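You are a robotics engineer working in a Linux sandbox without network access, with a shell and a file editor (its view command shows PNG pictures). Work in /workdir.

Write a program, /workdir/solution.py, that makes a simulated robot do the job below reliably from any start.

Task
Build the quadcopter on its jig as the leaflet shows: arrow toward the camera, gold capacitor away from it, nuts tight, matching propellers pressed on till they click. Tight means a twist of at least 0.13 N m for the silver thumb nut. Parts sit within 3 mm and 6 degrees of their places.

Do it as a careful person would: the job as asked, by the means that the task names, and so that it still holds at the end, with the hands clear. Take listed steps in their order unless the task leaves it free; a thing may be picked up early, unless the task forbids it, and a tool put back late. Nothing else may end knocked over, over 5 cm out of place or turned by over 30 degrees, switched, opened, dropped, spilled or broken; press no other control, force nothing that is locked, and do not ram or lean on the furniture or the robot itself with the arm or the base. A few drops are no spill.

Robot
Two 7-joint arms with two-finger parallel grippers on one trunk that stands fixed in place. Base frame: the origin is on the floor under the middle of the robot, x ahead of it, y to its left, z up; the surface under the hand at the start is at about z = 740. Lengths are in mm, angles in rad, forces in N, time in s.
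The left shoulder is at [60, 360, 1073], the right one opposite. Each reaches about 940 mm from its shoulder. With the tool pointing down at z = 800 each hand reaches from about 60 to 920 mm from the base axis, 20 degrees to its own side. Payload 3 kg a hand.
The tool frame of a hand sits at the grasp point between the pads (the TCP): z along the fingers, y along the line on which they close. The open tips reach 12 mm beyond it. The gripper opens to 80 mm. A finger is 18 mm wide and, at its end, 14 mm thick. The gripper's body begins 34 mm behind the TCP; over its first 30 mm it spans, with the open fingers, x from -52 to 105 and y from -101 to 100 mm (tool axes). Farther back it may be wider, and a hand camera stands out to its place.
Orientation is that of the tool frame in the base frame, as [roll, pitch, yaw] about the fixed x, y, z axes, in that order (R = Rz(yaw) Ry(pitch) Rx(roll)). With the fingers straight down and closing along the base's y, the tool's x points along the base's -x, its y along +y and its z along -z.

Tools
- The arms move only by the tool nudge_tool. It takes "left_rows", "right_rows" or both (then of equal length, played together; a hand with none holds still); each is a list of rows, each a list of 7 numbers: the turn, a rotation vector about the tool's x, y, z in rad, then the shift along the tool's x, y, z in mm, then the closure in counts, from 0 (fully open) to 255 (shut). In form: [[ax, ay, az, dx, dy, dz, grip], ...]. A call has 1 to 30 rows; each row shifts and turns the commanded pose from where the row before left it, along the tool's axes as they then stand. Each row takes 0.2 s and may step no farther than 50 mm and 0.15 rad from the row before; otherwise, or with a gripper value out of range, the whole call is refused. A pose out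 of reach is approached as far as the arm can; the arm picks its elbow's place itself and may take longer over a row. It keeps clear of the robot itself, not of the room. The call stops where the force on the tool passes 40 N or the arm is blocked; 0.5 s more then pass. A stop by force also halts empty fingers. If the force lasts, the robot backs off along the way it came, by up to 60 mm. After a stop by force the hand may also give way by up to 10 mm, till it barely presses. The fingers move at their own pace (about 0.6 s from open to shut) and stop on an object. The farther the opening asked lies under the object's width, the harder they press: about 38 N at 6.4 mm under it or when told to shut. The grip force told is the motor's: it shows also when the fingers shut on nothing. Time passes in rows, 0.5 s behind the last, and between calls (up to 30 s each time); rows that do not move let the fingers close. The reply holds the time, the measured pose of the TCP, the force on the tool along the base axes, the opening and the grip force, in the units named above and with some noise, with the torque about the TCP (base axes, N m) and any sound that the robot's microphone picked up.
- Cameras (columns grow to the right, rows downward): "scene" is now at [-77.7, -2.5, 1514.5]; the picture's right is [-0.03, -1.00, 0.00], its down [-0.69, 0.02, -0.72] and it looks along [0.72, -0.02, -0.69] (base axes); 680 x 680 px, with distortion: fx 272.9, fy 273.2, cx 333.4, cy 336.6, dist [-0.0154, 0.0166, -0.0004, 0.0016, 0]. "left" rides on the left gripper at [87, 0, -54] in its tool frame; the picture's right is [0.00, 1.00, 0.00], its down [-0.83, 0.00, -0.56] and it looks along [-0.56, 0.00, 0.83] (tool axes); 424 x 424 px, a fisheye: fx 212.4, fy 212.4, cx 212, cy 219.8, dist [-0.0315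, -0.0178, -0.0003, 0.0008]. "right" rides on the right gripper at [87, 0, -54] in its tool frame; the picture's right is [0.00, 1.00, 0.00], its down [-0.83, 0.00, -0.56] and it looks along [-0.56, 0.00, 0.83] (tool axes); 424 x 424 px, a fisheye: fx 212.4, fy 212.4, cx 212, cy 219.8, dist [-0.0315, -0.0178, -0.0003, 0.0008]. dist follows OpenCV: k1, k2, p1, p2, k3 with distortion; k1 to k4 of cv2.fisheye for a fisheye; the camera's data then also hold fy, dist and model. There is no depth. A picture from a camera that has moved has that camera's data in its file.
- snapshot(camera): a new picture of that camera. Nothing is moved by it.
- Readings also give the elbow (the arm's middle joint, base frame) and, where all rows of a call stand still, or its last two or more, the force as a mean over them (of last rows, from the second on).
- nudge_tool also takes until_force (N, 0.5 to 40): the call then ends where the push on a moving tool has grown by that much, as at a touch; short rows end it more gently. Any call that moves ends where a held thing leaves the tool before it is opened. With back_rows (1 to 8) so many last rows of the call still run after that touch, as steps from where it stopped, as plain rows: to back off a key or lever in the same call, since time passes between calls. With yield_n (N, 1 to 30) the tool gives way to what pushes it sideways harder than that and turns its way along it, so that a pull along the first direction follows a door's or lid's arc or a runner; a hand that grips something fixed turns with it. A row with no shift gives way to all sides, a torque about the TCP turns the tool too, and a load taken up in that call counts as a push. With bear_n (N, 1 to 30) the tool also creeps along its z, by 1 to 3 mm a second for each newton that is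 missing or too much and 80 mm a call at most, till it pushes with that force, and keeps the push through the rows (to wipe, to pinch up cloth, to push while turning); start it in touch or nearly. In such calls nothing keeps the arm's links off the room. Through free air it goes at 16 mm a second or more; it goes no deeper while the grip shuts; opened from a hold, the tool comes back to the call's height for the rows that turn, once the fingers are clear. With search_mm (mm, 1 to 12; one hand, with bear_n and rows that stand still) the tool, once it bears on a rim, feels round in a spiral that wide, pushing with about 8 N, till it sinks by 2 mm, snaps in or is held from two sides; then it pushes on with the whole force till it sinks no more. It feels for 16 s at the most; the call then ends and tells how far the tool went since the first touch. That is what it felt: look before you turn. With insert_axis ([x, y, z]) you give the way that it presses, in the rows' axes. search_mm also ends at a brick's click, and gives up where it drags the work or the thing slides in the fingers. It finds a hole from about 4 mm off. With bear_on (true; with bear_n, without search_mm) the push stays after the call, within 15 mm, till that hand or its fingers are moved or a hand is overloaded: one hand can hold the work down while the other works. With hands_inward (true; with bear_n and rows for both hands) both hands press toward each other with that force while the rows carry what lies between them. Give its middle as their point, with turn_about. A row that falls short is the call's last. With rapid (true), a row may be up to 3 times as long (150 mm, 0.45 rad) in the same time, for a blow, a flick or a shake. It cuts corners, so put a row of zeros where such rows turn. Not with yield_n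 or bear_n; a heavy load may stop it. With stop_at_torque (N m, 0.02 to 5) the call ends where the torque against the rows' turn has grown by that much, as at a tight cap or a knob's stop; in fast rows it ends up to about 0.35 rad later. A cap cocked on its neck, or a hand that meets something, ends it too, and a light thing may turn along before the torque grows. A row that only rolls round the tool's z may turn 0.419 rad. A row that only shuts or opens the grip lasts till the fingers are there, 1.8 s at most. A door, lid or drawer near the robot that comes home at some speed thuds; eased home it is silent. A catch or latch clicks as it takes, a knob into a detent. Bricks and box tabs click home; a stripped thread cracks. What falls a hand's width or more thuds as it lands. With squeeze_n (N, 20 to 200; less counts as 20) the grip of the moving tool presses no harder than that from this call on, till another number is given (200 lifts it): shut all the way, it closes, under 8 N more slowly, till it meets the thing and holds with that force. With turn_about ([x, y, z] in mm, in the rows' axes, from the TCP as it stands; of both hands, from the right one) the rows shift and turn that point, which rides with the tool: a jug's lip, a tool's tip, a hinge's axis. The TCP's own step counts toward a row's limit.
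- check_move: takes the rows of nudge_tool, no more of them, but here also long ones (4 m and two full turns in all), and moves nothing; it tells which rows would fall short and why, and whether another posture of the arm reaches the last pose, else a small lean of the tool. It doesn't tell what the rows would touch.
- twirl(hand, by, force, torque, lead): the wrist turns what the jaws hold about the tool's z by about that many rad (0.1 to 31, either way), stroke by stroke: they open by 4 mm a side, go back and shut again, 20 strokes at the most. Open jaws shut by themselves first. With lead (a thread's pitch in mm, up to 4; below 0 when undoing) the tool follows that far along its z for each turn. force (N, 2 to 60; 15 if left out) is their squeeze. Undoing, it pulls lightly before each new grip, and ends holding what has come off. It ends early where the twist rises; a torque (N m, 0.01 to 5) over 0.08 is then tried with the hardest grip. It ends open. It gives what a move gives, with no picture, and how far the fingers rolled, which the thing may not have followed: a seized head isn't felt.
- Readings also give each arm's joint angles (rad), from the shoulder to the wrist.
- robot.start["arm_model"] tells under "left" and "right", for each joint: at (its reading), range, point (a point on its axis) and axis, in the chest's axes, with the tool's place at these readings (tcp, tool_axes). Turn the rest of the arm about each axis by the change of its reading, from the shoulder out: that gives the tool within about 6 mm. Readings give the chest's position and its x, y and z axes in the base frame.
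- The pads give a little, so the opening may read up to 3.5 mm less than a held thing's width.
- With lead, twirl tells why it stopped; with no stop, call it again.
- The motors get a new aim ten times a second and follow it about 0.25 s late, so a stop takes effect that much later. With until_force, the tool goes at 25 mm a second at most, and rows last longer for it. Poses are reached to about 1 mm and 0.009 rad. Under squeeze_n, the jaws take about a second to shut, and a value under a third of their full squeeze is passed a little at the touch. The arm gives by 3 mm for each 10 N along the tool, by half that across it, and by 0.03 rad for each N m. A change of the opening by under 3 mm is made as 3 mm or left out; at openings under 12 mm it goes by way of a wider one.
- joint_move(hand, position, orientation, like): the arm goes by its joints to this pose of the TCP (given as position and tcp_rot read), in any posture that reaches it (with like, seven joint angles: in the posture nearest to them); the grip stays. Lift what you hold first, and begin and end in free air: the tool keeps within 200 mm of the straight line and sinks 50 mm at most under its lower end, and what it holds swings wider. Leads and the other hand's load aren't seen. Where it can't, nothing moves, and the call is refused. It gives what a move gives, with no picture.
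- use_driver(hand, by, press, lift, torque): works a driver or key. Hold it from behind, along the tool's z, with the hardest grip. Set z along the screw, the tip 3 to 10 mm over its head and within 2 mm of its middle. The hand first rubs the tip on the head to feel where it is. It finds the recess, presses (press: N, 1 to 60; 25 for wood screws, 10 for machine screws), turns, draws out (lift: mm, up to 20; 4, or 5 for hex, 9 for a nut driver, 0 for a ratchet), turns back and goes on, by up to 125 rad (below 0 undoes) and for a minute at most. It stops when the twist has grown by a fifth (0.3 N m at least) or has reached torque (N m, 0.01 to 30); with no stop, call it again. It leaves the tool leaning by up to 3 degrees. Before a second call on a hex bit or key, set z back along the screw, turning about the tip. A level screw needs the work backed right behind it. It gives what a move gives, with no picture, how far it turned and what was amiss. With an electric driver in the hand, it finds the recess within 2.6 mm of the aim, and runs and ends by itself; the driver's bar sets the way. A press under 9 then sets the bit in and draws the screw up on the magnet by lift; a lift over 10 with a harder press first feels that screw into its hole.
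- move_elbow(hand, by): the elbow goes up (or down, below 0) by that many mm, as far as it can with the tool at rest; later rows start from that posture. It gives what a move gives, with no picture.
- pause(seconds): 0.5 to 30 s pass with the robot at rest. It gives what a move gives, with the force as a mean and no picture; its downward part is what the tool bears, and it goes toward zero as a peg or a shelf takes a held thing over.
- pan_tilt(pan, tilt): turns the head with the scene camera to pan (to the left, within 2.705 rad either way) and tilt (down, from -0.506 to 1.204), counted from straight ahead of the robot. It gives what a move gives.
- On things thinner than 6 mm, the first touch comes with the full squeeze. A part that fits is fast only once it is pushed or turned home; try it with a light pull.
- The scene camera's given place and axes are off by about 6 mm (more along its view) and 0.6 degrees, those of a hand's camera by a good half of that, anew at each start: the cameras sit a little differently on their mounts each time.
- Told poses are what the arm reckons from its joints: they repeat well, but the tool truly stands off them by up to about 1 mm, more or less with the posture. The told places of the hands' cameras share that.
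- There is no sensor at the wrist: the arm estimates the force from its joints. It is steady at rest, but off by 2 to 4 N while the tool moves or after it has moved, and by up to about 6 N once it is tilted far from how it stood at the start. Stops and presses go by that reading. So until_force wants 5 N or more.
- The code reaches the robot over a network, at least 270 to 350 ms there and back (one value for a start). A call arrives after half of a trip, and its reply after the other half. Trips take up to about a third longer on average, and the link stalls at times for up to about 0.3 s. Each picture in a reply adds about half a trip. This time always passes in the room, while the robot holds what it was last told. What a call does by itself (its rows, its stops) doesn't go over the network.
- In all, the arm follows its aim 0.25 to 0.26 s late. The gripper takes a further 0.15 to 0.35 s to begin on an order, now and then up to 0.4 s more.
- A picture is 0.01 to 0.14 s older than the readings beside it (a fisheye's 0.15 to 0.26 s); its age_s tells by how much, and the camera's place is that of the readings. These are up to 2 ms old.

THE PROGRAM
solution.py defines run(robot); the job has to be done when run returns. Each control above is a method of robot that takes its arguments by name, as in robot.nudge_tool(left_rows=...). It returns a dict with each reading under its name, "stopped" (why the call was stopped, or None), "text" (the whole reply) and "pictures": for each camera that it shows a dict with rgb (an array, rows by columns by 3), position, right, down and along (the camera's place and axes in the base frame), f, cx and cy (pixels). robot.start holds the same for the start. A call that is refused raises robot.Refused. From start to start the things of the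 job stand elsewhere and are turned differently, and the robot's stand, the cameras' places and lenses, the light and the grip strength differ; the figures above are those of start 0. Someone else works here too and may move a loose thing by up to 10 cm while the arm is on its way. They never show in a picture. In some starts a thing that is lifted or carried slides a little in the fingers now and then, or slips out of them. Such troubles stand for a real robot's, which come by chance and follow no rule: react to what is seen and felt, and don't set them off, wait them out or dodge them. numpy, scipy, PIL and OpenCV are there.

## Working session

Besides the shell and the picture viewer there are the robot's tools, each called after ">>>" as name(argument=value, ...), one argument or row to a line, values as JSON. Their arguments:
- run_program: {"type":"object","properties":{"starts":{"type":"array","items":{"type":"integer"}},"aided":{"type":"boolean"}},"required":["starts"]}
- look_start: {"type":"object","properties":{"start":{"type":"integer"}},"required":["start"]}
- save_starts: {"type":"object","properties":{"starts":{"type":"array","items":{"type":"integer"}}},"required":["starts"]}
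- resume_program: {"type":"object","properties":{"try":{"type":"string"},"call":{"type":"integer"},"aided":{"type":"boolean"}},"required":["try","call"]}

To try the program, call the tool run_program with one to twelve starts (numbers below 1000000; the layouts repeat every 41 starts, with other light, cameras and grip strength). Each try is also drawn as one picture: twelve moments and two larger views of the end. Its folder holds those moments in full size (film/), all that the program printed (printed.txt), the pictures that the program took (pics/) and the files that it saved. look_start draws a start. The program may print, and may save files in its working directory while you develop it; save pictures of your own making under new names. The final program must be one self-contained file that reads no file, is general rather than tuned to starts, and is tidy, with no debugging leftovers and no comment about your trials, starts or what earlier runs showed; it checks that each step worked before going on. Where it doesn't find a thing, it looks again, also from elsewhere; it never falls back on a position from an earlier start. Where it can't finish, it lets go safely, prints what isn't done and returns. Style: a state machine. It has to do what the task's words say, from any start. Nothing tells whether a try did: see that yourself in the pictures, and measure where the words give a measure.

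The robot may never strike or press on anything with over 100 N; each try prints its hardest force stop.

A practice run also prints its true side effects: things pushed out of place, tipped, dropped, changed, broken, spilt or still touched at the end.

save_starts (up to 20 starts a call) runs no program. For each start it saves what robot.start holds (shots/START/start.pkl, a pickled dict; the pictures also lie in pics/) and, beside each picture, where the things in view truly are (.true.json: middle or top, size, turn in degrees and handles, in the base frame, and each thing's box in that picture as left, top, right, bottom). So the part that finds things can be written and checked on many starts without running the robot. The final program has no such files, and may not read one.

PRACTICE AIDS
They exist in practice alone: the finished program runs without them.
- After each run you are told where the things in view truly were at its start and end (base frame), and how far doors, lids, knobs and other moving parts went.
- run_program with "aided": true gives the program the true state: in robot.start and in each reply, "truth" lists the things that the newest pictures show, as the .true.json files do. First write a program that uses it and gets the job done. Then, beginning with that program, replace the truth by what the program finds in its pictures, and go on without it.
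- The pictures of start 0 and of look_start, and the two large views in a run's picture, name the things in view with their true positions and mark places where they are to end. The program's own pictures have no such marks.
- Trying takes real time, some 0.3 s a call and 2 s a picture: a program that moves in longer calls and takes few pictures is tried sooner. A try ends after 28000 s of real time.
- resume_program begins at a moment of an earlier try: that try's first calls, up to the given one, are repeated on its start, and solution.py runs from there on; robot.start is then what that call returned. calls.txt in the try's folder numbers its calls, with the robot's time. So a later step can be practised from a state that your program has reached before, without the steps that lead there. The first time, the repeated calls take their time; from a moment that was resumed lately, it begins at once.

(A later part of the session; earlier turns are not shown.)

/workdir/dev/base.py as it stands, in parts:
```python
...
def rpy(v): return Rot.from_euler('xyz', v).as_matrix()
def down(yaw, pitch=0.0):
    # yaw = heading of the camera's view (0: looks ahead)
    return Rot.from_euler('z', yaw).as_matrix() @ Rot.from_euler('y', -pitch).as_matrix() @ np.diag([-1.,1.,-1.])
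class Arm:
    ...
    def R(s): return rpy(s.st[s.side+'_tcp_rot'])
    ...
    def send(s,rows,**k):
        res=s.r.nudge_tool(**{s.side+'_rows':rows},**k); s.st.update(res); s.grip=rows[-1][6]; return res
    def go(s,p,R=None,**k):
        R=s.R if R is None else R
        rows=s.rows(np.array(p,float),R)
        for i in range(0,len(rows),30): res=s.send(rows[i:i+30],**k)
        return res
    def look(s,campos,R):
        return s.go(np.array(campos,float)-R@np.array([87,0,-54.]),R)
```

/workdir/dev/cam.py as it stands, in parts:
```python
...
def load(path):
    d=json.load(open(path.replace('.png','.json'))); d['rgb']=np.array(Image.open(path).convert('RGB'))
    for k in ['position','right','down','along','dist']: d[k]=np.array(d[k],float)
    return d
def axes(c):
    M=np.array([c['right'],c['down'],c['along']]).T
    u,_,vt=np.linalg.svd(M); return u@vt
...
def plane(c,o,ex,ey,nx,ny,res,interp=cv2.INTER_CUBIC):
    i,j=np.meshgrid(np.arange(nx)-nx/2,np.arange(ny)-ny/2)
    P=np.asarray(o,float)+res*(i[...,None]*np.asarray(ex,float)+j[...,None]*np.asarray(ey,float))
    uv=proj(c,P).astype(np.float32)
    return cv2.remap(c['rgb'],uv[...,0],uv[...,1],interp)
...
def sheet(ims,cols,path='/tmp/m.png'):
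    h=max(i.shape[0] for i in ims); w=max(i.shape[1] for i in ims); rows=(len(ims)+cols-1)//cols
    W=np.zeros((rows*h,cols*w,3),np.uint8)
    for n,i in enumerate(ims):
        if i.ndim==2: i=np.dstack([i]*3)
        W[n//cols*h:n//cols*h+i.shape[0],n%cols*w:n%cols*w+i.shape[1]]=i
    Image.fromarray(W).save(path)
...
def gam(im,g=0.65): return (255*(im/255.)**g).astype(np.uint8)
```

```bash
cd /workdir; cat > dev/e2.py <<'EOF'
def run(robot):
    st=dict(robot.start); L=Arm(robot,'left',st); R=Arm(robot,'right',st)
    log=[]
    def S(A,tag):
        st.update(robot.pause(seconds=0.5))
        r=robot.snapshot(camera=A.side); c=r['pictures'][A.side]
        log.append(dict(tag=tag,side=A.side,cam=c,st={k:v for k,v in st.items() if k.startswith(('left_','right_','chest'))}))
        pickle.dump(log,open('log.pkl','wb'))
    def G(A,g):
        r=A.send([[0,0,0,0,0,0,g]]*2); print(g,r[A.side+'_finger_gap'])
    L.go([640,200,950],down(0)); R.go([620,-200,1000],down(0))
    R.look([620,-150,920],down(1.57,0.9))
    L.go([660,130,900],down(0)); S(R,'hand')
    L.go([620,110,900],down(-0.785)); S(R,'hand')
    L.go([620,40,900],down(1.57)); S(R,'hand')
    G(L,255); S(R,'hand'); G(L,0)
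    L.go([620,200,950],down(0)); R.go([620,-200,1000],down(0.5)); R.go([620,-300,1000],down(0))
    for A,sg in ((L,1),(R,-1)):
        A.go([600,0,900],down(0))
        A.go([585,0,810],down(sg*0.0,0.0))
        A.go([600,sg*100,900]); A.go([600,sg*540,900]); A.go([660,sg*560,830],down(0))
        for g in (0,64,128,192,255):
            G(A,g); S(A,'finger')
        G(A,0)
        A.go([660,sg*560,920]); A.go([660,sg*100,920])
        for yaw,pitch,cp in ((0,0,[620,0,890]),(0,0,[690,0,890]),(0,0.35,[660,0,880]),(0,0.3,[740,0,900]),(-0.8,0,[680,70,890]),(-1.57,0,[750,110,890]),(-1.57,0,[750,50,890]),(-2.3,0.0,[800,70,890]),(-1.2,0,[700,100,960]),(0.8,0,[680,-50,890]),(1.57,0,[740,-60,890])):
            A.look([cp[0],cp[1]*sg,cp[2]],down(yaw*sg,pitch)); S(A,'jig')
        A.go([700,0,950],down(0)); A.go([600,sg*300,1000],down(0))
EOF
cat dev/base.py dev/e2.py > solution.py
```

```text
(no output)
```

>>> run_program(
  starts=[1,5,8],
)

```text
start 1: the program ran to its end; ended at 196 s after 135 calls; force stops 0; side effects: none; picture: runs/006_start1/film.png
truly, at the start (base frame, mm): orange motor arm middle [650.0, 333.0, 778.0], turned 1.0 degrees; green motor arm middle [651.0, 273.0, 778.0], turned 1.0 degrees; orange motor arm middle [653.0, 153.0, 778.0], turned 1.0 degrees; green motor arm middle [652.0, 213.0, 778.0], turned 1.0 degrees; speed controller middle [789.0, -164.0, 763.0], turned -80.0 degrees; flight controller middle [874.0, -149.0, 763.0], turned -80.0 degrees; top plate middle [856.0, -279.0, 765.0], turned -80.0 degrees; red sleeve middle [704.0, -164.0, 763.0], turned -80.0 degrees; red sleeve middle [714.0, -223.0, 763.0], turned -80.0 degrees; red sleeve middle [725.0, -282.0, 763.0], turned -80.0 degrees;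 red sleeve middle [735.0, -341.0, 763.0], turned -80.0 degrees; small orange propeller middle [876.0, 341.0, 750.0], turned -14.0 degrees; small green propeller middle [874.0, 433.0, 750.0], turned 34.0 degrees; small orange propeller middle [809.0, 270.0, 750.0], turned -4.0 degrees; small green propeller middle [828.0, 189.0, 750.0], turned 22.0 degrees; silver thumb nut middle [640.0, -175.0, 755.0], turned -170.0 degrees
truly, at the end (base frame, mm): orange motor arm middle [650.0, 333.0, 778.0], turned 1.0 degrees; green motor arm middle [651.0, 273.0, 778.0], turned 1.0 degrees; orange motor arm middle [653.0, 153.0, 778.0], turned 1.0 degrees; green motor arm middle [652.0, 213.0, 778.0], turned 1.0 degrees; speed controller middle [789.0, -164.0, 763.0], turned -80.0 degrees; flight controller middle [874.0, -149.0, 763.0], turned -80.0 degrees; top plate middle [856.0, -279.0, 765.0], turned -80.0 degrees; red sleeve middle [704.0, -164.0, 763.0], turned -80.0 degrees; red sleeve middle [714.0, -223.0, 763.0], turned -80.0 degrees; red sleeve middle [725.0, -282.0, 763.0], turned -80.0 degrees; red sleeve middle [735.0, -341.0, 763.0], turned -80.0 degrees; small orange propeller middle [876.0, 341.0, 750.0], turned -14.0 degrees; small green propeller middle [874.0, 433.0, 750.0], turned 34.0 degrees; small orange propeller middle [809.0, 270.0, 750.0], turned -4.0 degrees; small green propeller middle [828.0, 189.0, 750.0], turned 22.0 degrees; silver thumb nut middle [640.0, -175.0, 755.0], turned -170.0 degrees
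255 0.0
0 80.0
0 80.0
64 60.0
128 40.1
192 19.9
255 0.0
0 80.0
0 80.0
64 60.0
128 40.1
192 19.9
255 0.0
0 79.6

start 5: the program ran to its end; ended at 195 s after 135 calls; force stops 0; side effects: none; picture: runs/006_start5/film.png
truly, at the start (base frame, mm): orange motor arm middle [638.0, 448.0, 778.0], turned -2.0 degrees; green motor arm middle [635.0, 388.0, 778.0], turned -2.0 degrees; orange motor arm middle [630.0, 269.0, 778.0], turned -2.0 degrees; green motor arm middle [633.0, 329.0, 778.0], turned -2.0 degrees; speed controller middle [815.0, -273.0, 763.0], turned -93.0 degrees; flight controller middle [901.0, -278.0, 763.0], turned -93.0 degrees; top plate middle [855.0, -401.0, 765.0], turned -93.0 degrees; red sleeve middle [732.0, -254.0, 763.0], turned -93.0 degrees; red sleeve middle [729.0, -314.0, 763.0], turned -93.0 degrees; red sleeve middle [726.0, -374.0, 763.0], turned -93.0 degrees; red sleeve middle [723.0, -434.0, 763.0], turned -93.0 degrees; small orange propeller middle [895.0, 349.0, 750.0], turned 1.0 degrees; small green propeller middle [807.0, 434.0, 750.0], turned 29.0 degrees; small orange propeller middle [910.0, 161.0, 750.0], turned 16.0 degrees; small green propeller middle [756.0, 152.0, 750.0], turned -29.0 degrees; silver thumb nut middle [667.0, -251.0, 755.0], turned 177.0 degrees
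truly, at the end (base frame, mm): orange motor arm middle [638.0, 448.0, 778.0], turned -2.0 degrees; green motor arm middle [635.0, 388.0, 778.0], turned -2.0 degrees; orange motor arm middle [630.0, 269.0, 778.0], turned -2.0 degrees; green motor arm middle [633.0, 329.0, 778.0], turned -2.0 degrees; speed controller middle [815.0, -273.0, 763.0], turned -93.0 degrees; flight controller middle [901.0, -278.0, 763.0], turned -93.0 degrees; top plate middle [855.0, -401.0, 765.0], turned -93.0 degrees; red sleeve middle [732.0, -254.0, 763.0], turned -93.0 degrees; red sleeve middle [729.0, -314.0, 763.0], turned -93.0 degrees; red sleeve middle [726.0, -374.0, 763.0], turned -93.0 degrees; red sleeve middle [723.0, -434.0, 763.0], turned -93.0 degrees; small orange propeller middle [895.0, 349.0, 750.0], turned 1.0 degrees; small green propeller middle [807.0, 434.0, 750.0], turned 29.0 degrees; small orange propeller middle [910.0, 161.0, 750.0], turned 16.0 degrees; small green propeller middle [756.0, 152.0, 750.0], turned -29.0 degrees; silver thumb nut middle [667.0, -251.0, 755.0], turned 177.0 degrees
255 0.0
0 80.1
0 80.1
64 59.8
128 39.9
192 19.9
255 0.0
0 79.4
0 80.1
64 59.8
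128 39.9
192 19.9
255 0.0
0 79.4

start 8: the program ran to its end; ended at 209 s after 135 calls; force stops 0; side effects: none; picture: runs/006_start8/film.png
truly, at the start (base frame, mm): orange motor arm middle [662.0, 367.0, 778.0], turned -10.0 degrees; green motor arm middle [651.0, 308.0, 778.0], turned -10.0 degrees; orange motor arm middle [631.0, 190.0, 778.0], turned -10.0 degrees; green motor arm middle [641.0, 249.0, 778.0], turned -10.0 degrees; speed controller middle [757.0, -272.0, 763.0], turned -96.0 degrees; flight controller middle [842.0, -280.0, 763.0], turned -96.0 degrees; top plate middle [790.0, -401.0, 765.0], turned -96.0 degrees; red sleeve middle [675.0, -249.0, 763.0], turned -96.0 degrees; red sleeve middle [669.0, -308.0, 763.0], turned -96.0 degrees; red sleeve middle [663.0, -368.0, 763.0], turned -96.0 degrees; red sleeve middle [657.0, -428.0, 763.0], turned -96.0 degrees; small orange propeller middle [863.0, 323.0, 750.0], turned 2.0 degrees; small green propeller middle [844.0, 361.0, 750.0], turned 0.0 degrees; small orange propeller middle [873.0, 264.0, 750.0], turned 0.0 degrees; small green propeller middle [829.0, 195.0, 750.0], turned 7.0 degrees; silver thumb nut middle [610.0, -242.0, 755.0], turned 174.0 degrees
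truly, at the end (base frame, mm): orange motor arm middle [662.0, 367.0, 778.0], turned -10.0 degrees; green motor arm middle [651.0, 308.0, 778.0], turned -10.0 degrees; orange motor arm middle [631.0, 190.0, 778.0], turned -10.0 degrees; green motor arm middle [641.0, 249.0, 778.0], turned -10.0 degrees; speed controller middle [757.0, -272.0, 763.0], turned -96.0 degrees; flight controller middle [842.0, -280.0, 763.0], turned -96.0 degrees; top plate middle [790.0, -401.0, 765.0], turned -96.0 degrees; red sleeve middle [675.0, -249.0, 763.0], turned -96.0 degrees; red sleeve middle [669.0, -308.0, 763.0], turned -96.0 degrees; red sleeve middle [663.0, -368.0, 763.0], turned -96.0 degrees; red sleeve middle [657.0, -428.0, 763.0], turned -96.0 degrees; small orange propeller middle [863.0, 323.0, 750.0], turned 2.0 degrees; small green propeller middle [844.0, 361.0, 750.0], turned 0.0 degrees; small orange propeller middle [873.0, 264.0, 750.0], turned 0.0 degrees; small green propeller middle [829.0, 195.0, 750.0], turned 7.0 degrees; silver thumb nut middle [610.0, -242.0, 755.0], turned 174.0 degrees
255 0.0
0 80.0
0 80.0
64 60.0
128 40.0
192 20.0
255 0.0
0 80.0
0 80.0
64 60.0
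128 40.0
192 20.0
255 0.0
0 80.0
```

```bash
cd /workdir; ls runs runs/*_start5
```

```text
runs:
002_start1
004_start1
005_start1
006_start1
006_start5
006_start8

runs/006_start5:
calls.txt
film
film.png
log.pkl
pics
printed.txt
solution.py
```

```bash
cd /workdir/dev; python3 - <<'EOF'
from cam import *
from base import rpy
log=pickle.load(open('../runs/006_start1/log.pkl','rb'))
ims=[]
for e in log[:4]:
    p=np.array(e['st']['left_position']); R=rpy(e['st']['left_tcp_rot']); c=e['cam']
    k=len(ims)
    ex=R[:,0] if k==0 else (R[:,1] if k>1 else np.array([1.,0,0]))
    im=gam(plane(c,p-R[:,2]*50,ex,R[:,2],900,600,1/3),0.8)
    for x in range(-140,141,20):
        cv2.putText(im,str(x),(450+3*x-10,595),0,0.4,(255,255,0),1)
        for z in range(-140,41,20): cv2.circle(im,(450+3*x,300+3*(z+50)),1,(255,0,0),-1); cv2.putText(im,str(z),(0,300+3*(z+50)),0,0.4,(255,255,0),1)
    ims.append(im)
sheet(ims,2)
sheet([gam(e['cam']['rgb'][212:,:],0.8).repeat(2,0).repeat(2,1) for e in log[4:9]+log[20:21]],2,'/tmp/a.png')
EOF
```

```text
(no output)
```

View /tmp/m.png

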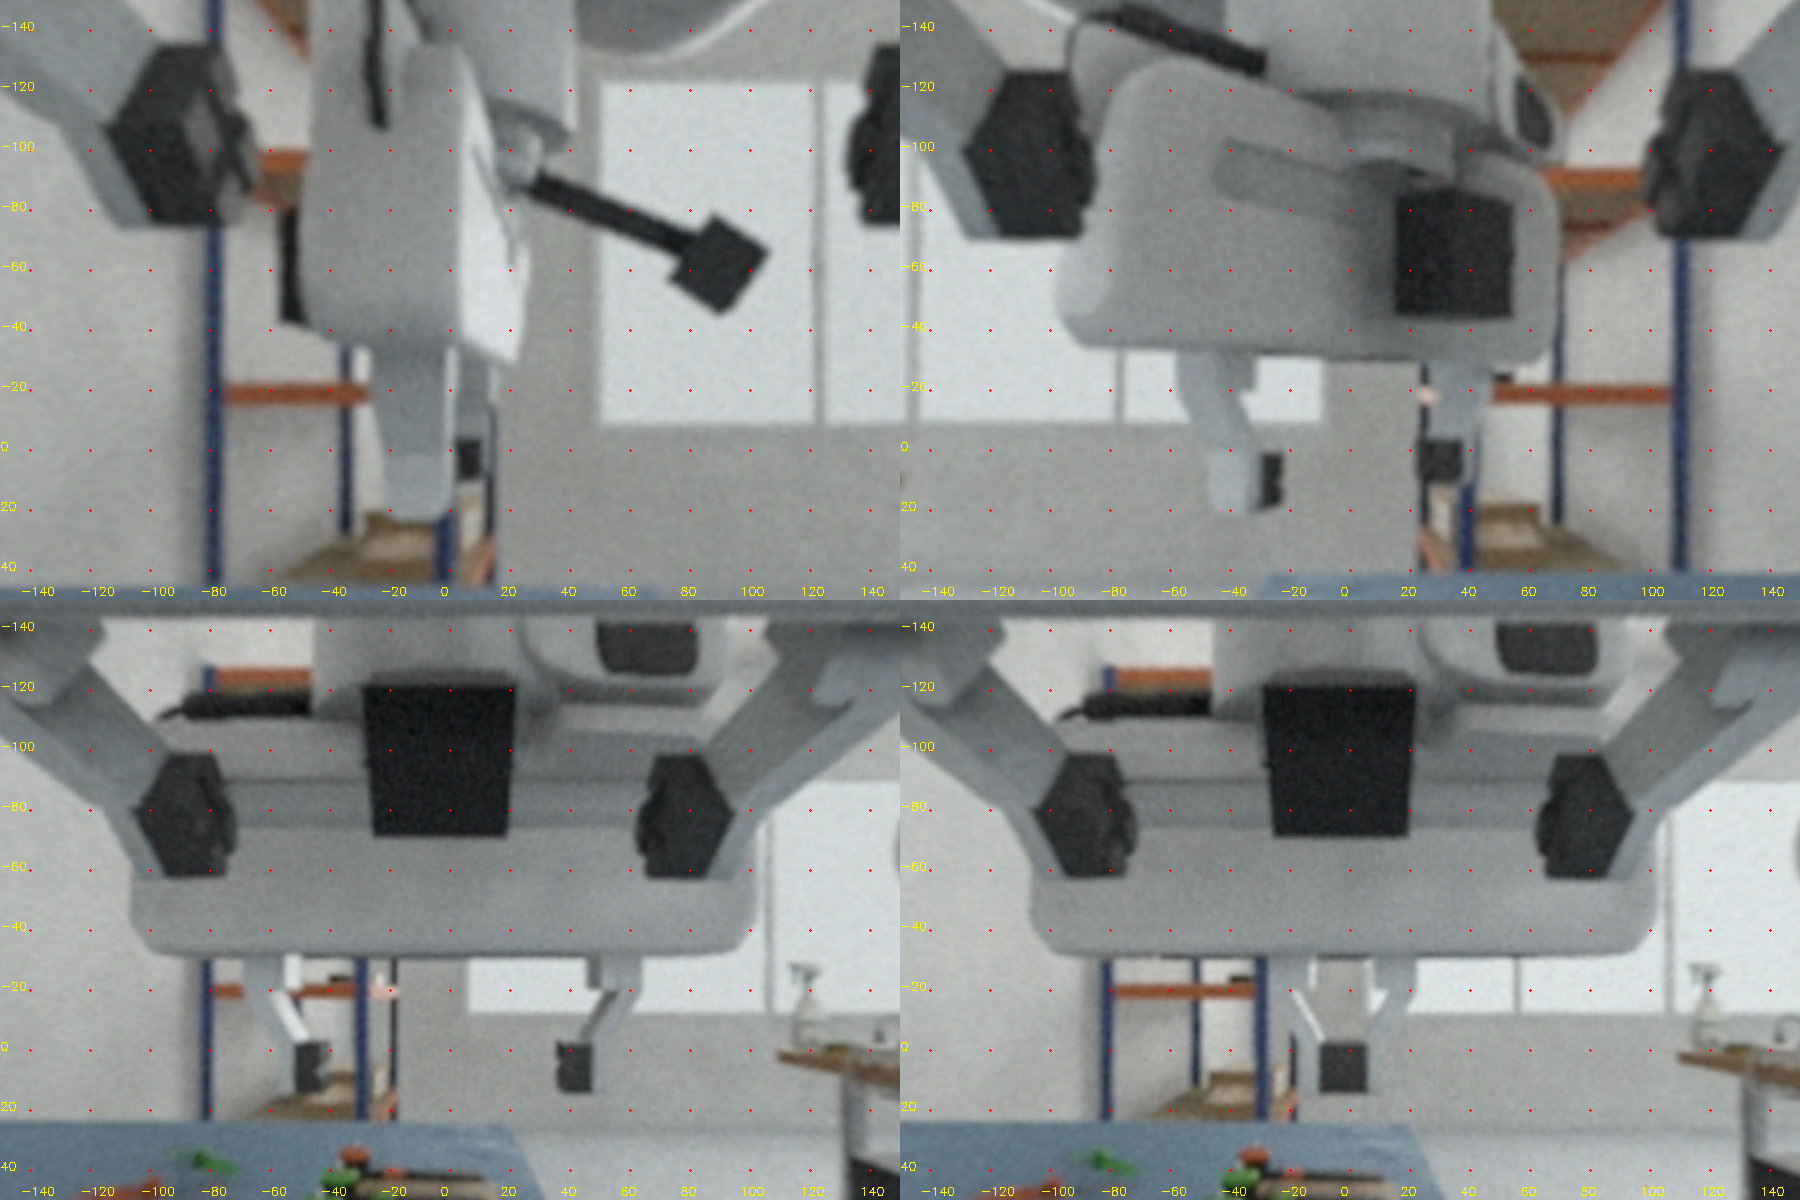

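View /tmp/a.png

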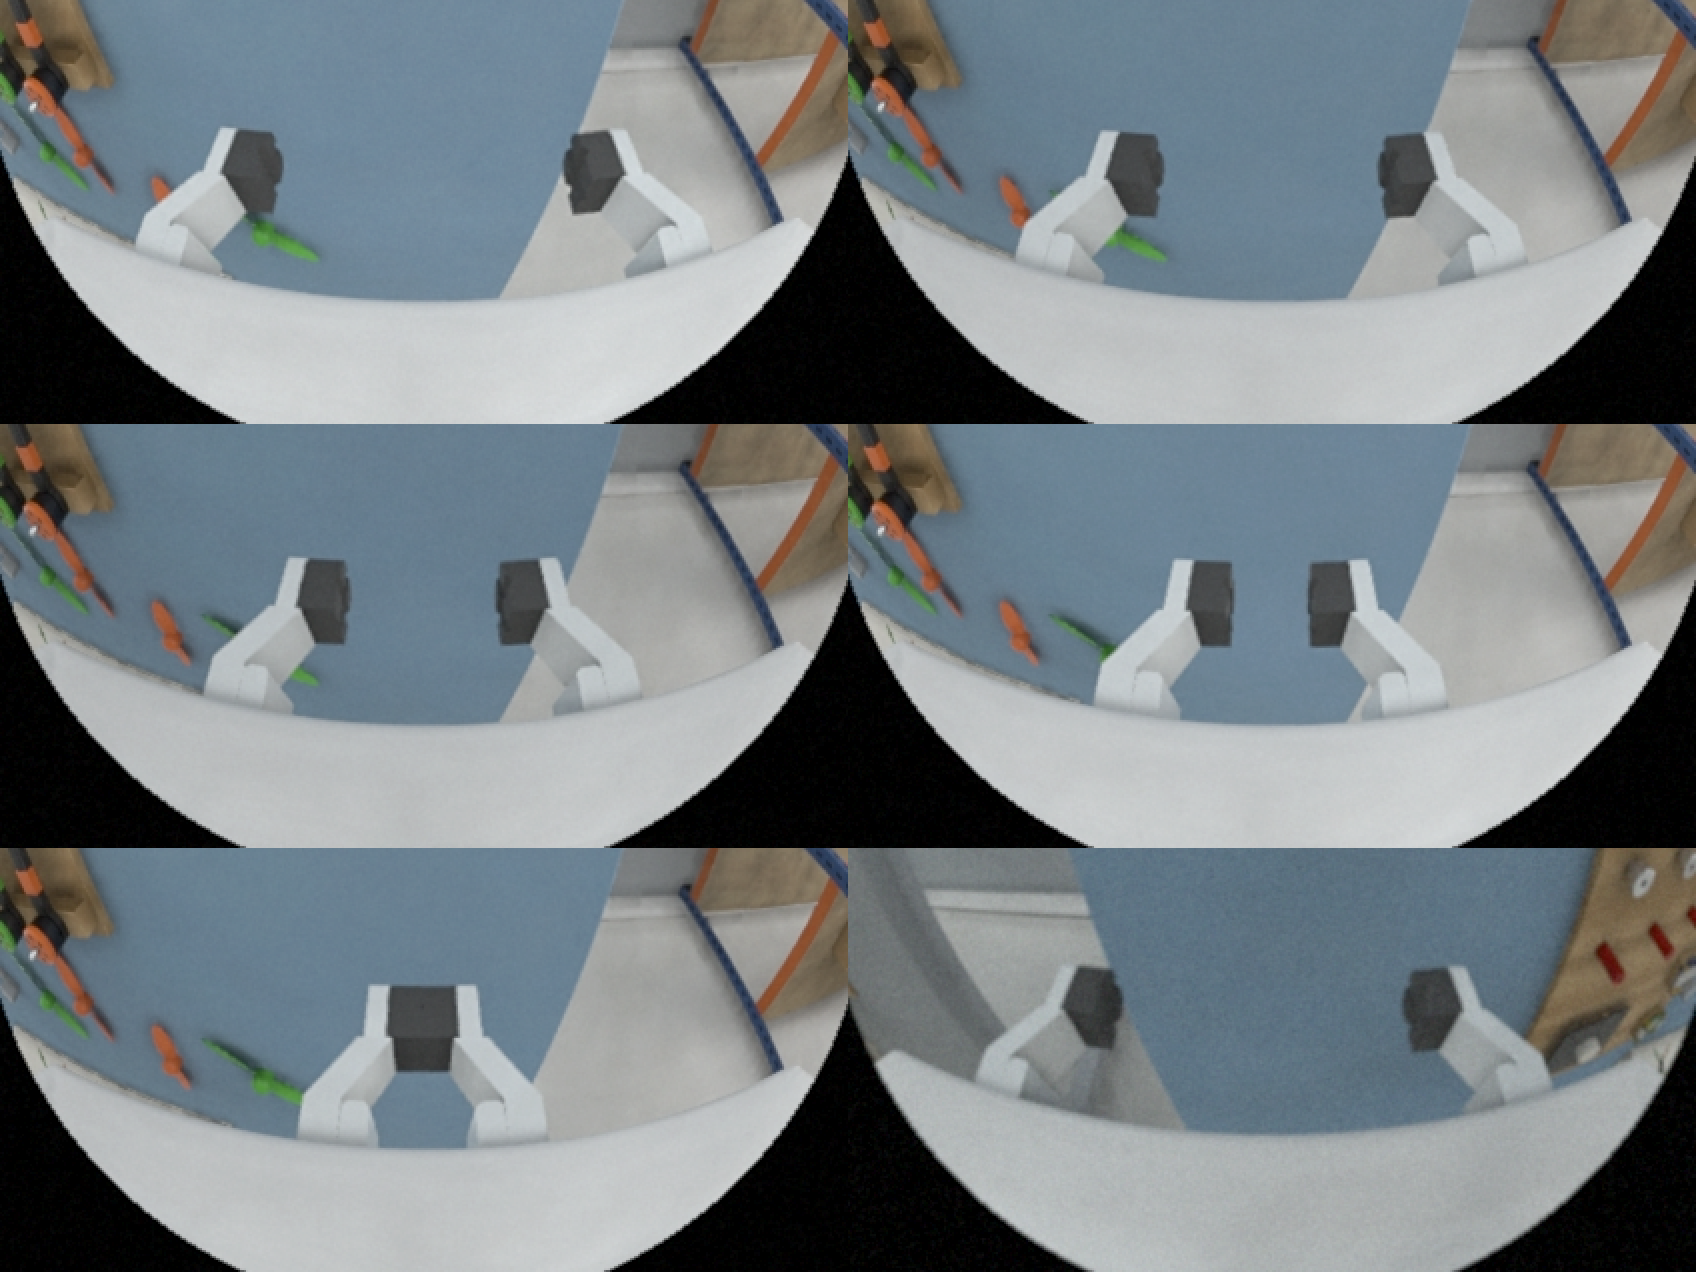

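```bash
cd /workdir/dev; python3 - <<'EOF'
from cam import *
np.set_printoptions(precision=2,suppress=True,linewidth=170)
rows=[]
for s in range(40):
  for side in ('left','right'):
    c=load(f'../shots/{s}/pics/000_{side}.png'); im=c['rgb'].astype(float)
    hand=np.median(im[385:405,170:250].reshape(-1,3),0)
    t=plane(c,[590,0,740],[0,1,0],[1,0,0],20,20,2).reshape(-1,3); tab=np.median(t,0)
    noise=(im[385:405,170:250,1]-cv2.blur(im[...,1],(7,7))[385:405,170:250]).std()
    rows.append([*hand,*tab,*(tab/hand),noise,c['f'],c['fy'],c['cx'],c['cy']])
rows=np.array(rows); print(rows[:8]); print(rows.min(0));print(rows.max(0));print(rows.std(0))
for s in (1,5):
  log=pickle.load(open(f'../runs/006_start{s}/log.pkl','rb'))
  for e in log[8:20:2]:
    c=e['cam'];im=c['rgb'].astype(float);hand=np.median(im[385:405,170:250].reshape(-1,3),0)
    t=plane(c,[750,90,740],[0,1,0],[1,0,0],10,10,1).reshape(-1,3); print(s,hand,np.median(t,0),c['dist'], c['age_s'])
  e=log[10];R=Rm=None
  from base import rpy
  for e in (log[10],log[14],log[26]):
    R=rpy(e['st'][e['side']+'_tcp_rot']);p=np.array(e['st'][e['side']+'_position'])
    print(R.T@(e['cam']['position']-p),(R.T@axes(e['cam'])).round(4).ravel().tolist())
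EOF
```

```text
[[205.   203.   195.    97.   119.   133.     0.47   0.59   0.68   1.94 212.4  212.4  212.   219.8 ]
 [161.   162.   153.    80.   101.   111.     0.5    0.62   0.73   2.16 212.4  212.4  212.   219.8 ]
 [173.   177.   177.    79.   101.   117.     0.46   0.57   0.66   1.23 212.4  212.4  212.   219.8 ]
 [160.   165.   165.    71.5   92.   106.     0.45   0.56   0.64   2.26 212.4  212.4  212.   219.8 ]
 [180.   189.   188.    87.   113.   130.     0.48   0.6    0.69   1.27 212.4  212.4  212.   219.8 ]
 [175.   177.   175.    87.   109.   123.     0.5    0.62   0.7    1.78 212.4  212.4  212.   219.8 ]
 [185.   197.   199.    85.   113.   132.     0.46   0.57   0.66   1.12 212.4  212.4  212.   219.8 ]
 [183.   183.   181.    81.   100.   113.     0.44   0.55   0.62   1.43 212.4  212.4  212.   219.8 ]]
[139.   136.   133.    66.    80.    91.     0.44   0.55   0.62   0.72 212.4  212.4  212.   219.8 ]
[235.   238.   241.   120.   155.   180.     0.54   0.67   0.77   6.7  212.4  212.4  212.   219.8 ]
[17.7  18.88 20.2  10.17 13.12 16.01  0.03  0.03  0.03  0.9   0.    0.    0.    0.  ]
1 [179. 183. 183.] [0. 0. 0.] [-0.03 -0.02 -0.    0.  ] 0.211
1 [183. 187. 187.] [ 77.  98. 113.] [-0.03 -0.02 -0.    0.  ] 0.222
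1 [159. 162. 163.] [ 72.  91. 106.] [-0.03 -0.02 -0.    0.  ] 0.206
1 [173. 174. 173.] [ 77.  97. 112.] [-0.03 -0.02 -0.    0.  ] 0.226
1 [163. 165. 163.] [ 82. 103. 119.] [-0.03 -0.02 -0.    0.  ] 0.227
1 [169. 174. 176.] [ 98.5 102.  106. ] [-0.03 -0.02 -0.    0.  ] 0.222
[ 86.19   0.01 -53.47] [0.0013, -0.8275, -0.5614, 1.0, 0.0005, 0.0017, -0.0011, -0.5614, 0.8275]
[ 86.67   0.16 -53.47] [0.0003, -0.8268, -0.5626, 1.0, 0.001, -0.0008, 0.0012, -0.5626, 0.8268]
[ 87.08   0.53 -53.65] [0.0001, -0.8275, -0.5615, 1.0, -0.0004, 0.0008, -0.0008, -0.5615, 0.8275]
5 [181. 178. 180.] [0. 0. 0.] [-0.03 -0.02 -0.    0.  ] 0.199
5 [175. 172. 175.] [ 80.   98.  114.5] [-0.03 -0.02 -0.    0.  ] 0.195
5 [148. 147. 151.] [ 77.  93. 110.] [-0.03 -0.02 -0.    0.  ] 0.196
5 [165. 162. 163.] [ 83. 101. 118.] [-0.03 -0.02 -0.    0.  ] 0.196
5 [139. 136. 137.] [ 82.   99.5 117. ] [-0.03 -0.02 -0.    0.  ] 0.18
5 [156. 155. 159.] [79.  90.  99.5] [-0.03 -0.02 -0.    0.  ] 0.206
[ 86.6   -0.46 -53.3 ] [-0.0014, -0.8272, -0.562, 1.0, -0.0012, -0.0007, -0.0001, -0.562, 0.8272]
[ 86.41  -0.06 -53.13] [-0.0021, -0.8272, -0.5618, 1.0, -0.0016, -0.0014, 0.0003, -0.5618, 0.8272]
[ 86.24  -0.08 -53.76] [-0.0009, -0.8263, -0.5632, 1.0, -0.0006, -0.0007, 0.0003, -0.5632, 0.8263]
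```

```bash
mkdir -p /workdir/src; cd /workdir/src; cat > a_geom.py <<'EOF'
import itertools

import cv2
import numpy as np
from scipy.spatial.transform import Rotation

# ---------------------------------------------------------------- poses (4 x 4 matrices, mm)


def pose(position=(0, 0, 0), rotation=None):
    matrix = np.eye(4)
    matrix[:3, 3] = position
    if rotation is not None:
        matrix[:3, :3] = rotation
    return matrix


def spin(vector):
    """A pure turn by a rotation vector."""
    return pose(rotation=Rotation.from_rotvec(vector).as_matrix())


def flat(x, y, z=0.0, yaw=0.0):
    """An upright pose."""
    return pose((x, y, z)) @ spin((0, 0, yaw))


def step(vector):
    """A pose from three shifts and a rotation vector."""
    return pose(vector[:3]) @ spin(vector[3:])


def inv(matrix):
    back = matrix[:3, :3].T
    return pose(-back @ matrix[:3, 3], back)


def apply(matrix, points):
    return np.asarray(points, float) @ matrix[:3, :3].T + matrix[:3, 3]


def yaw_of(matrix):
    return float(np.arctan2(matrix[1, 0], matrix[0, 0]))


def turn_of(matrix):
    return Rotation.from_matrix(matrix[:3, :3]).as_rotvec()


def wrap(angle, period=2 * np.pi):
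    return (angle + period / 2) % period - period / 2


def raised(matrix, height):
    return pose((0, 0, height)) @ matrix


def length(vector):
    return np.linalg.norm(vector, axis=-1)


# ---------------------------------------------------------------- shapes


class Solid:
    """A convex prism or frustum: two rings of corners, joined by side faces, of one stuff."""

    def __init__(self, low, high, stuff, smooth=False):
        self.low, self.high = np.asarray(low, float), np.asarray(high, float)
        self.stuff, self.smooth = stuff, smooth
        self.corners = np.vstack([self.low, self.high])
        self.middle = self.corners.mean(0)
        self.radius = length(self.corners - self.middle).max()
        along = np.roll(self.low + self.high, -1, 0) - self.low - self.high
        caps = [np.cross(ring - self.middle, np.roll(ring, -1, 0) - self.middle).sum(0)
                for ring in (self.low, self.high)]
        normals = np.vstack([np.cross(along, self.high - self.low), caps])
        anchors = np.vstack([self.low, self.low[:1], self.high[:1]])
        normals *= (np.sign(((anchors - self.middle) * normals).sum(1)) / length(normals))[:, None]
        self.normals, self.offsets = normals, (self.corners @ normals.T).max(0)

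    def moved(self, matrix):
        return Solid(apply(matrix, self.low), apply(matrix, self.high), self.stuff, self.smooth)

    def entry(self, origin, rays):
        """How far each ray goes before it enters the solid (inf: it misses)."""
        far = np.full(len(rays), np.inf)
        toward = self.middle - origin
        near = np.flatnonzero(toward @ toward - (rays @ toward) ** 2 < self.radius ** 2)
        if len(near):
            slope = rays[near] @ self.normals.T
            reach = (self.offsets - self.normals @ origin) / np.where(slope == 0, 1e-12, slope)
            enter = np.where(slope < 0, reach, -np.inf).max(1)
            leave = np.where(slope >= 0, reach, np.inf).min(1)
            far[near] = np.where((enter <= leave) & (enter > 0), enter, np.inf)
        return far

    def gap(self, points):
        """A lower bound of each point's distance from the solid (below 0: inside)."""
        return (points @ self.normals.T - self.offsets).max(1)

    def outlines(self, eye):
        """The edges that can show from eye, each as a chain of corner numbers."""
        n = len(self.low)
        ring = np.append(np.arange(n), 0)
        faces_eye = self.normals[:n] @ eye > self.offsets[:n]
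        before = np.roll(faces_eye, 1)
        uprights = np.flatnonzero(faces_eye != before if self.smooth else faces_eye | before)
        return [ring, ring + n] + [np.array([i, i + n]) for i in uprights]


def prism(outline, z0, z1, stuff, smooth=False):
    outline = np.asarray(outline, float)
    low, high = (np.column_stack([outline, np.full(len(outline), z)]) for z in (z0, z1))
    return Solid(low, high, stuff, smooth)


def box(x0, x1, y0, y1, z0, z1, stuff):
    return prism([(x0, y0), (x1, y0), (x1, y1), (x0, y1)], z0, z1, stuff)


def rod(x, y, radius, z0, z1, stuff, top_radius=None, sides=32):
    angles = np.arange(sides) * 2 * np.pi / sides
    rings = [np.column_stack([x + r * np.cos(angles), y + r * np.sin(angles), np.full(sides, z)])
             for r, z in ((radius, z0), (top_radius or radius, z1))]
    return Solid(*rings, stuff, smooth=True)


def rounded_square(half, corner, z0, z1, stuff):
    outline = [((half - corner) * np.sign(np.cos(q * np.pi / 2 + 0.7)) + corner * np.cos(angle),
                (half - corner) * np.sign(np.sin(q * np.pi / 2 + 0.7)) + corner * np.sin(angle))
               for q in range(4) for angle in (q + np.linspace(0, 1, 6)) * np.pi / 2]
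    return prism(outline, z0, z1, stuff, smooth=True)


EOF
cat > c_vision.py <<'EOF'
# ---------------------------------------------------------------- seeing

STUFFS = list(LOOKS)
UNKNOWN = len(STUFFS)


def tint(rgb):
    """Brightness and two hues of colours that are scaled to the gripper's white."""
    red, green, blue = np.moveaxis(np.maximum(rgb, 0), -1, 0)
    total = red + green + blue + 0.25
    return np.stack([np.log(total / 3.25), (red - green) / total, ((red + green) / 2 - blue) / total], -1)


def misfit(tints, stuff):
    """How unlike the stuffs (by number) these tints are, in squared spreads."""
    table = np.array([LOOKS[name] for name in STUFFS] + [(0, 0, 0, 1e3, 1e3)])[stuff]
    return (((tints - table[..., :3]) / table[..., [3, 4, 4]]) ** 2).sum(-1)


class View:
    """One picture of a hand's fisheye, with where the hand stood."""

    def __init__(self, picture, gap):
        axes = np.array([picture[name] for name in ("right", "down", "along")], float).T
        told = pose(picture["position"], Rotation.from_matrix(axes).as_matrix())
        self.tool = told @ inv(MOUNT)
        self.gap = gap
        self.focal = np.array([picture["f"], picture["fy"]], float)
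        self.centre = np.array([picture["cx"], picture["cy"]], float)
        self.bend = np.append(np.array(picture["dist"], float)[::-1], 1.0)
        self.camera = told
        rgb = np.asarray(picture["rgb"], np.float32)
        body = self.pixels(apply(self.tool, [(20, y, -42) for y in range(-30, 31, 2)])).round().astype(int)
        self.rgb = rgb / np.median(cv2.blur(rgb, (5, 5))[body[:, 1], body[:, 0]], axis=0)

    def pixels(self, points, camera=None):
        local = apply(inv(self.camera if camera is None else camera), points)
        off = length(local[..., :2]) + 1e-9
        angle = np.arctan2(off, local[..., 2])
        bent = angle * np.polyval(self.bend, np.minimum(angle, 1.5) ** 2)
        return self.centre + self.focal * local[..., :2] * (bent / off)[..., None]

    def rays(self, pixels):
        plane = (pixels - self.centre) / self.focal
        bent = length(plane) + 1e-9
        angle = bent
        for _ in range(8):
            angle = bent / np.polyval(self.bend, np.minimum(angle, 1.5) ** 2)
        local = np.concatenate([plane * (np.sin(angle) / bent)[..., None], np.cos(angle)[..., None]], -1)
        return local @ self.camera[:3, :3].T

    def inside(self, pixels, margin=0):
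        size = np.array(self.rgb.shape[1::-1])
        return ((length((pixels - self.centre) / self.focal) < FIELD - margin / self.focal[0])
                & (pixels > margin).all(-1) & (pixels < size - 1 - margin).all(-1))

    def colours(self, pixels):
        grid = np.asarray(pixels, np.float32).reshape(len(pixels), -1, 2)
        found = cv2.remap(self.rgb, grid[..., 0], grid[..., 1], cv2.INTER_CUBIC)
        return found.reshape(*pixels.shape[:-1], 3)

    def cast(self, rays, scene):
        """Depth and stuff of what each ray meets first among the scene's (pose, solids)."""
        depth, stuff = np.full(len(rays), np.inf), np.full(len(rays), UNKNOWN)
        for place, solids in scene:
            eye, local = apply(inv(place), self.camera[:3, 3]), rays @ place[:3, :3]
            for solid in solids:
                far = solid.entry(eye, local)
                nearer = far < depth
                depth[nearer], stuff[nearer] = far[nearer], STUFFS.index(solid.stuff)
        return depth, stuff


class Edges:
    """The visible edges of a shape in a view, and where the picture really shows them."""

    def __init__(self, view, place, solids, others, reach):
        self.view = view
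        self._sample(place, solids)
        self._keep_visible(place, [(place, solids)] + others, reach)
        self.expected = len(self.points)
        if self.expected:
            self._measure(reach)

    def _sample(self, place, solids):
        eye = apply(inv(place), self.view.camera[:3, 3])
        corners = np.vstack([solid.corners for solid in solids])
        pixels = self.view.pixels(apply(place, corners))
        first, starts, ends, shares = 0, [], [], []
        for solid in solids:
            for chain in solid.outlines(eye):
                chain = chain + first
                run = np.append(0, np.cumsum(length(np.diff(pixels[chain], axis=0)) + 1e-6))
                marks = np.arange(1.0, run[-1], 2.0)
                link = np.searchsorted(run, marks) - 1
                share = (marks - run[link]) / (run[link + 1] - run[link])
                clear = solid.smooth | (np.minimum(marks - run[link], run[link + 1] - marks) > 1.5)
                starts.append(chain[link][clear])
                ends.append(chain[link + 1][clear])
                shares.append(share[clear])
            first += len(solid.corners)
        self.starts, self.ends, self.shares = (np.concatenate(part) for part in (starts, ends, shares))
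        along = corners[self.ends] - corners[self.starts]
        self.points = corners[self.starts] + self.shares[:, None] * along
        self.pixels = self.view.pixels(apply(place, self.points))
        way = self.view.pixels(apply(place, self.points + 0.01 * along)) - self.pixels
        self.normals = way[:, ::-1] * (1, -1) / (length(way)[:, None] + 1e-12)
        self.sides = np.zeros((len(way), 2), int)

    def _keep(self, mask):
        for name in ("starts", "ends", "shares", "points", "pixels", "normals", "sides"):
            setattr(self, name, getattr(self, name)[mask])

    def _keep_visible(self, place, scene, reach):
        self._keep(self.view.inside(self.pixels, reach + 4))
        beside = np.array([-2.2, -0.4, 0, 0.4, 2.2])[:, None, None]
        rays = self.view.rays(self.pixels + beside * self.normals).reshape(-1, 3)
        depth, stuff = (found.reshape(5, -1) for found in self.view.cast(rays, scene))
        in_front = depth[2] > length(apply(place, self.points) - self.view.camera[:3, 3]) - 0.4
        self.sides = stuff[[1, 3]].T
        self._keep(in_front & (stuff[0] == stuff[1]) & (stuff[3] == stuff[4]) & (stuff[1] != stuff[3])
                   & (stuff != STUFFS.index("vague")).all(0))

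    def _measure(self, reach):
        across = np.arange(-reach - 3, reach + 3.1, 0.5)
        line = self.pixels[:, None] + across[:, None] * self.normals[:, None]
        way = self.normals[:, None, ::-1] * (1, -1)
        profile = sum(self.view.colours(line + shift * way) for shift in (-1, 0, 1)) / 3
        before, after = profile[:, :-8], profile[:, 8:]
        change = after - before
        contrast = length(change)
        slope = ((profile[:, 5:-3] - profile[:, 3:-5] + 0.5 * (profile[:, 6:-2] - profile[:, 2:-6]))
                 * change).sum(-1) / (contrast + 1e-6)
        tints = tint(before), tint(after)
        costs = [np.minimum(misfit(tints[i], self.sides[:, [i]]), 30) for i in (0, 1)]
        swapped = [np.minimum(misfit(tints[i], self.sides[:, [1 - i]]), 30) for i in (0, 1)]
        cost = costs[0] + costs[1]
        likely = (cost < 16) & (cost < swapped[0] + swapped[1] - 1)
        peak = (slope >= np.roll(slope, 1, 1)) & (slope > np.roll(slope, -1, 1)) & (slope > 0.04)
        peak[:, [0, 1, -2, -1]] = False
        score = (peak & likely) * np.sqrt(np.abs(slope)) * np.exp(-cost / 16 - (across[4:-4] / reach) ** 2 / 2)
        rows, best = np.arange(len(score)), np.clip(score.argmax(1), 2, score.shape[1] - 3)
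        low, top, high = (slope[rows, best + shift] for shift in (-1, 0, 1))
        offset = across[4:-4][best] + 0.25 * (low - high) / np.minimum(low - 2 * top + high, -1e-6)
        found = score[rows, best] > 0
        self.pixels = self.pixels + offset[:, None] * self.normals
        self.weights = np.minimum(top / 0.25, 1.0)[found]
        self._keep(found)

    def errors(self, place, camera=None):
        """How far, in pixels, the shape's edges lie from the measured ones."""
        return ((self.view.pixels(apply(place, self.points), camera) - self.pixels) * self.normals).sum(1)


def solve(errors, weights, values, spreads, tolerance):
    """Robust least squares of pixel errors; the values are drawn toward zero within their spreads."""
    for _ in range(6):
        now = errors(values)
        slopes = np.column_stack([(errors(values + delta) - now) / 1e-3
                                  for delta in np.diag(spreads * 1e-3)])
        trust = EDGE_TRUST * weights / (1 + (now / tolerance) ** 2) ** 2
        normal = slopes.T @ (trust[:, None] * slopes) + np.eye(len(values))
        values = values - spreads * np.linalg.solve(normal, slopes.T @ (trust * now) + values / spreads)
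    return values


EOF
cat > b_models.py <<'EOF'
MOUNT = pose((86.6, 0, -53.6), Rotation.from_matrix(np.array([[0, 1, 0], [-0.8275, 0, -0.5614], [-0.5614, 0, 0.8275]]).T).as_matrix())
FIELD = 1.0
EDGE_TRUST = 1.0
LOOKS = {
    "vague": (0, 0, 0, 1e3, 1e3),
    "table": (-0.55, -0.06, -0.085, 0.25, 0.025),
    "grey": (-0.45, -0.005, -0.01, 0.25, 0.02),
    "black": (-1.4, 0, 0, 0.3, 0.035),
    "pad": (-1.1, 0, 0, 0.3, 0.03),
    "finger": (-0.1, -0.01, -0.01, 0.3, 0.025),
    "steel": (-0.4, 0, 0, 0.5, 0.03),
    "gold": (-0.6, 0.1, 0.37, 0.3, 0.07),
    "amber": (-0.6, 0.2, 0.25, 0.3, 0.06),
}
EOF
cat > ../dev/lib.py <<'EOF'
import sys,pickle,glob,json
for _f in ('a_geom','b_models','c_vision'): exec(compile(open(f'/workdir/src/{_f}.py').read(),_f,'exec'),globals())
from PIL import Image
from cam import sheet,gam,load
np.set_printoptions(precision=2,suppress=True,linewidth=170)
def show(view,edges,crop=None,k=4,place=None,flip=True,wire=None):
    if crop is None:
        P=np.vstack([e.pixels for e in edges]) if edges else wire; lo=np.maximum(P.min(0)-12,0).astype(int); hi=np.minimum(P.max(0)+12,423).astype(int); crop=(lo[0],lo[1],hi[0],hi[1])
    im=gam(np.clip(view.rgb[crop[1]:crop[3],crop[0]:crop[2]]*190,0,255),0.75); im=cv2.resize(im,None,fx=k,fy=k,interpolation=cv2.INTER_CUBIC)
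    f=lambda p:tuple(np.round((p-crop[:2]+.5)*k-.5).astype(int))
    if wire is not None:
        for p in wire: cv2.circle(im,f(p),0,(255,0,255),-1)
    for n,e in enumerate(edges):
        er=e.errors(place[n]) if place is not None else np.zeros(len(e.pixels))
        for p,nn,d in zip(e.pixels,e.normals,er):
            cv2.line(im,f(p),f(p+d*nn),(255,0,0),1); cv2.circle(im,f(p+d*nn),0,(0,255,0) if abs(d)<.5 else (255,255,0),-1)
    return im[::-1,::-1] if flip else im
def wire(view,place,solids,others=[]):
    e=Edges.__new__(Edges); e.view=view; e._sample(place,solids)
    e._keep(view.inside(e.pixels))
    d,_=view.cast(view.rays(e.pixels),[(place,solids)]+others)
    return e.pixels[d>length(apply(place,e.points)-view.camera[:3,3])-0.4]
EOF
cd ../dev; python3 - <<'EOF'
from lib import *
log=pickle.load(open('../runs/006_start1/log.pkl','rb'))
import cam
ims=[]
for i in (4,6,8):
    c=log[i]['cam']; im=gam(c['rgb'][265:375,55:235],0.8); ims.append(cam.grid(cv2.resize(im,None,fx=5,fy=5,interpolation=cv2.INTER_CUBIC),55,265,5))
c=log[8]['cam']; im=gam(c['rgb'][270:340,170:260],0.8); ims.append(cam.grid(cv2.resize(im,None,fx=8,fy=8,interpolation=cv2.INTER_CUBIC),170,270,8))
sheet(ims,2)
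r=c['rgb'].max(2); ys,xs=np.nonzero(r>25); print(np.hypot(xs-212,ys-219.8).max(), np.percentile(np.hypot(xs-212,ys-219.8),99.9))
EOF
```

```text
223.5496365463384 222.9483949248309
```

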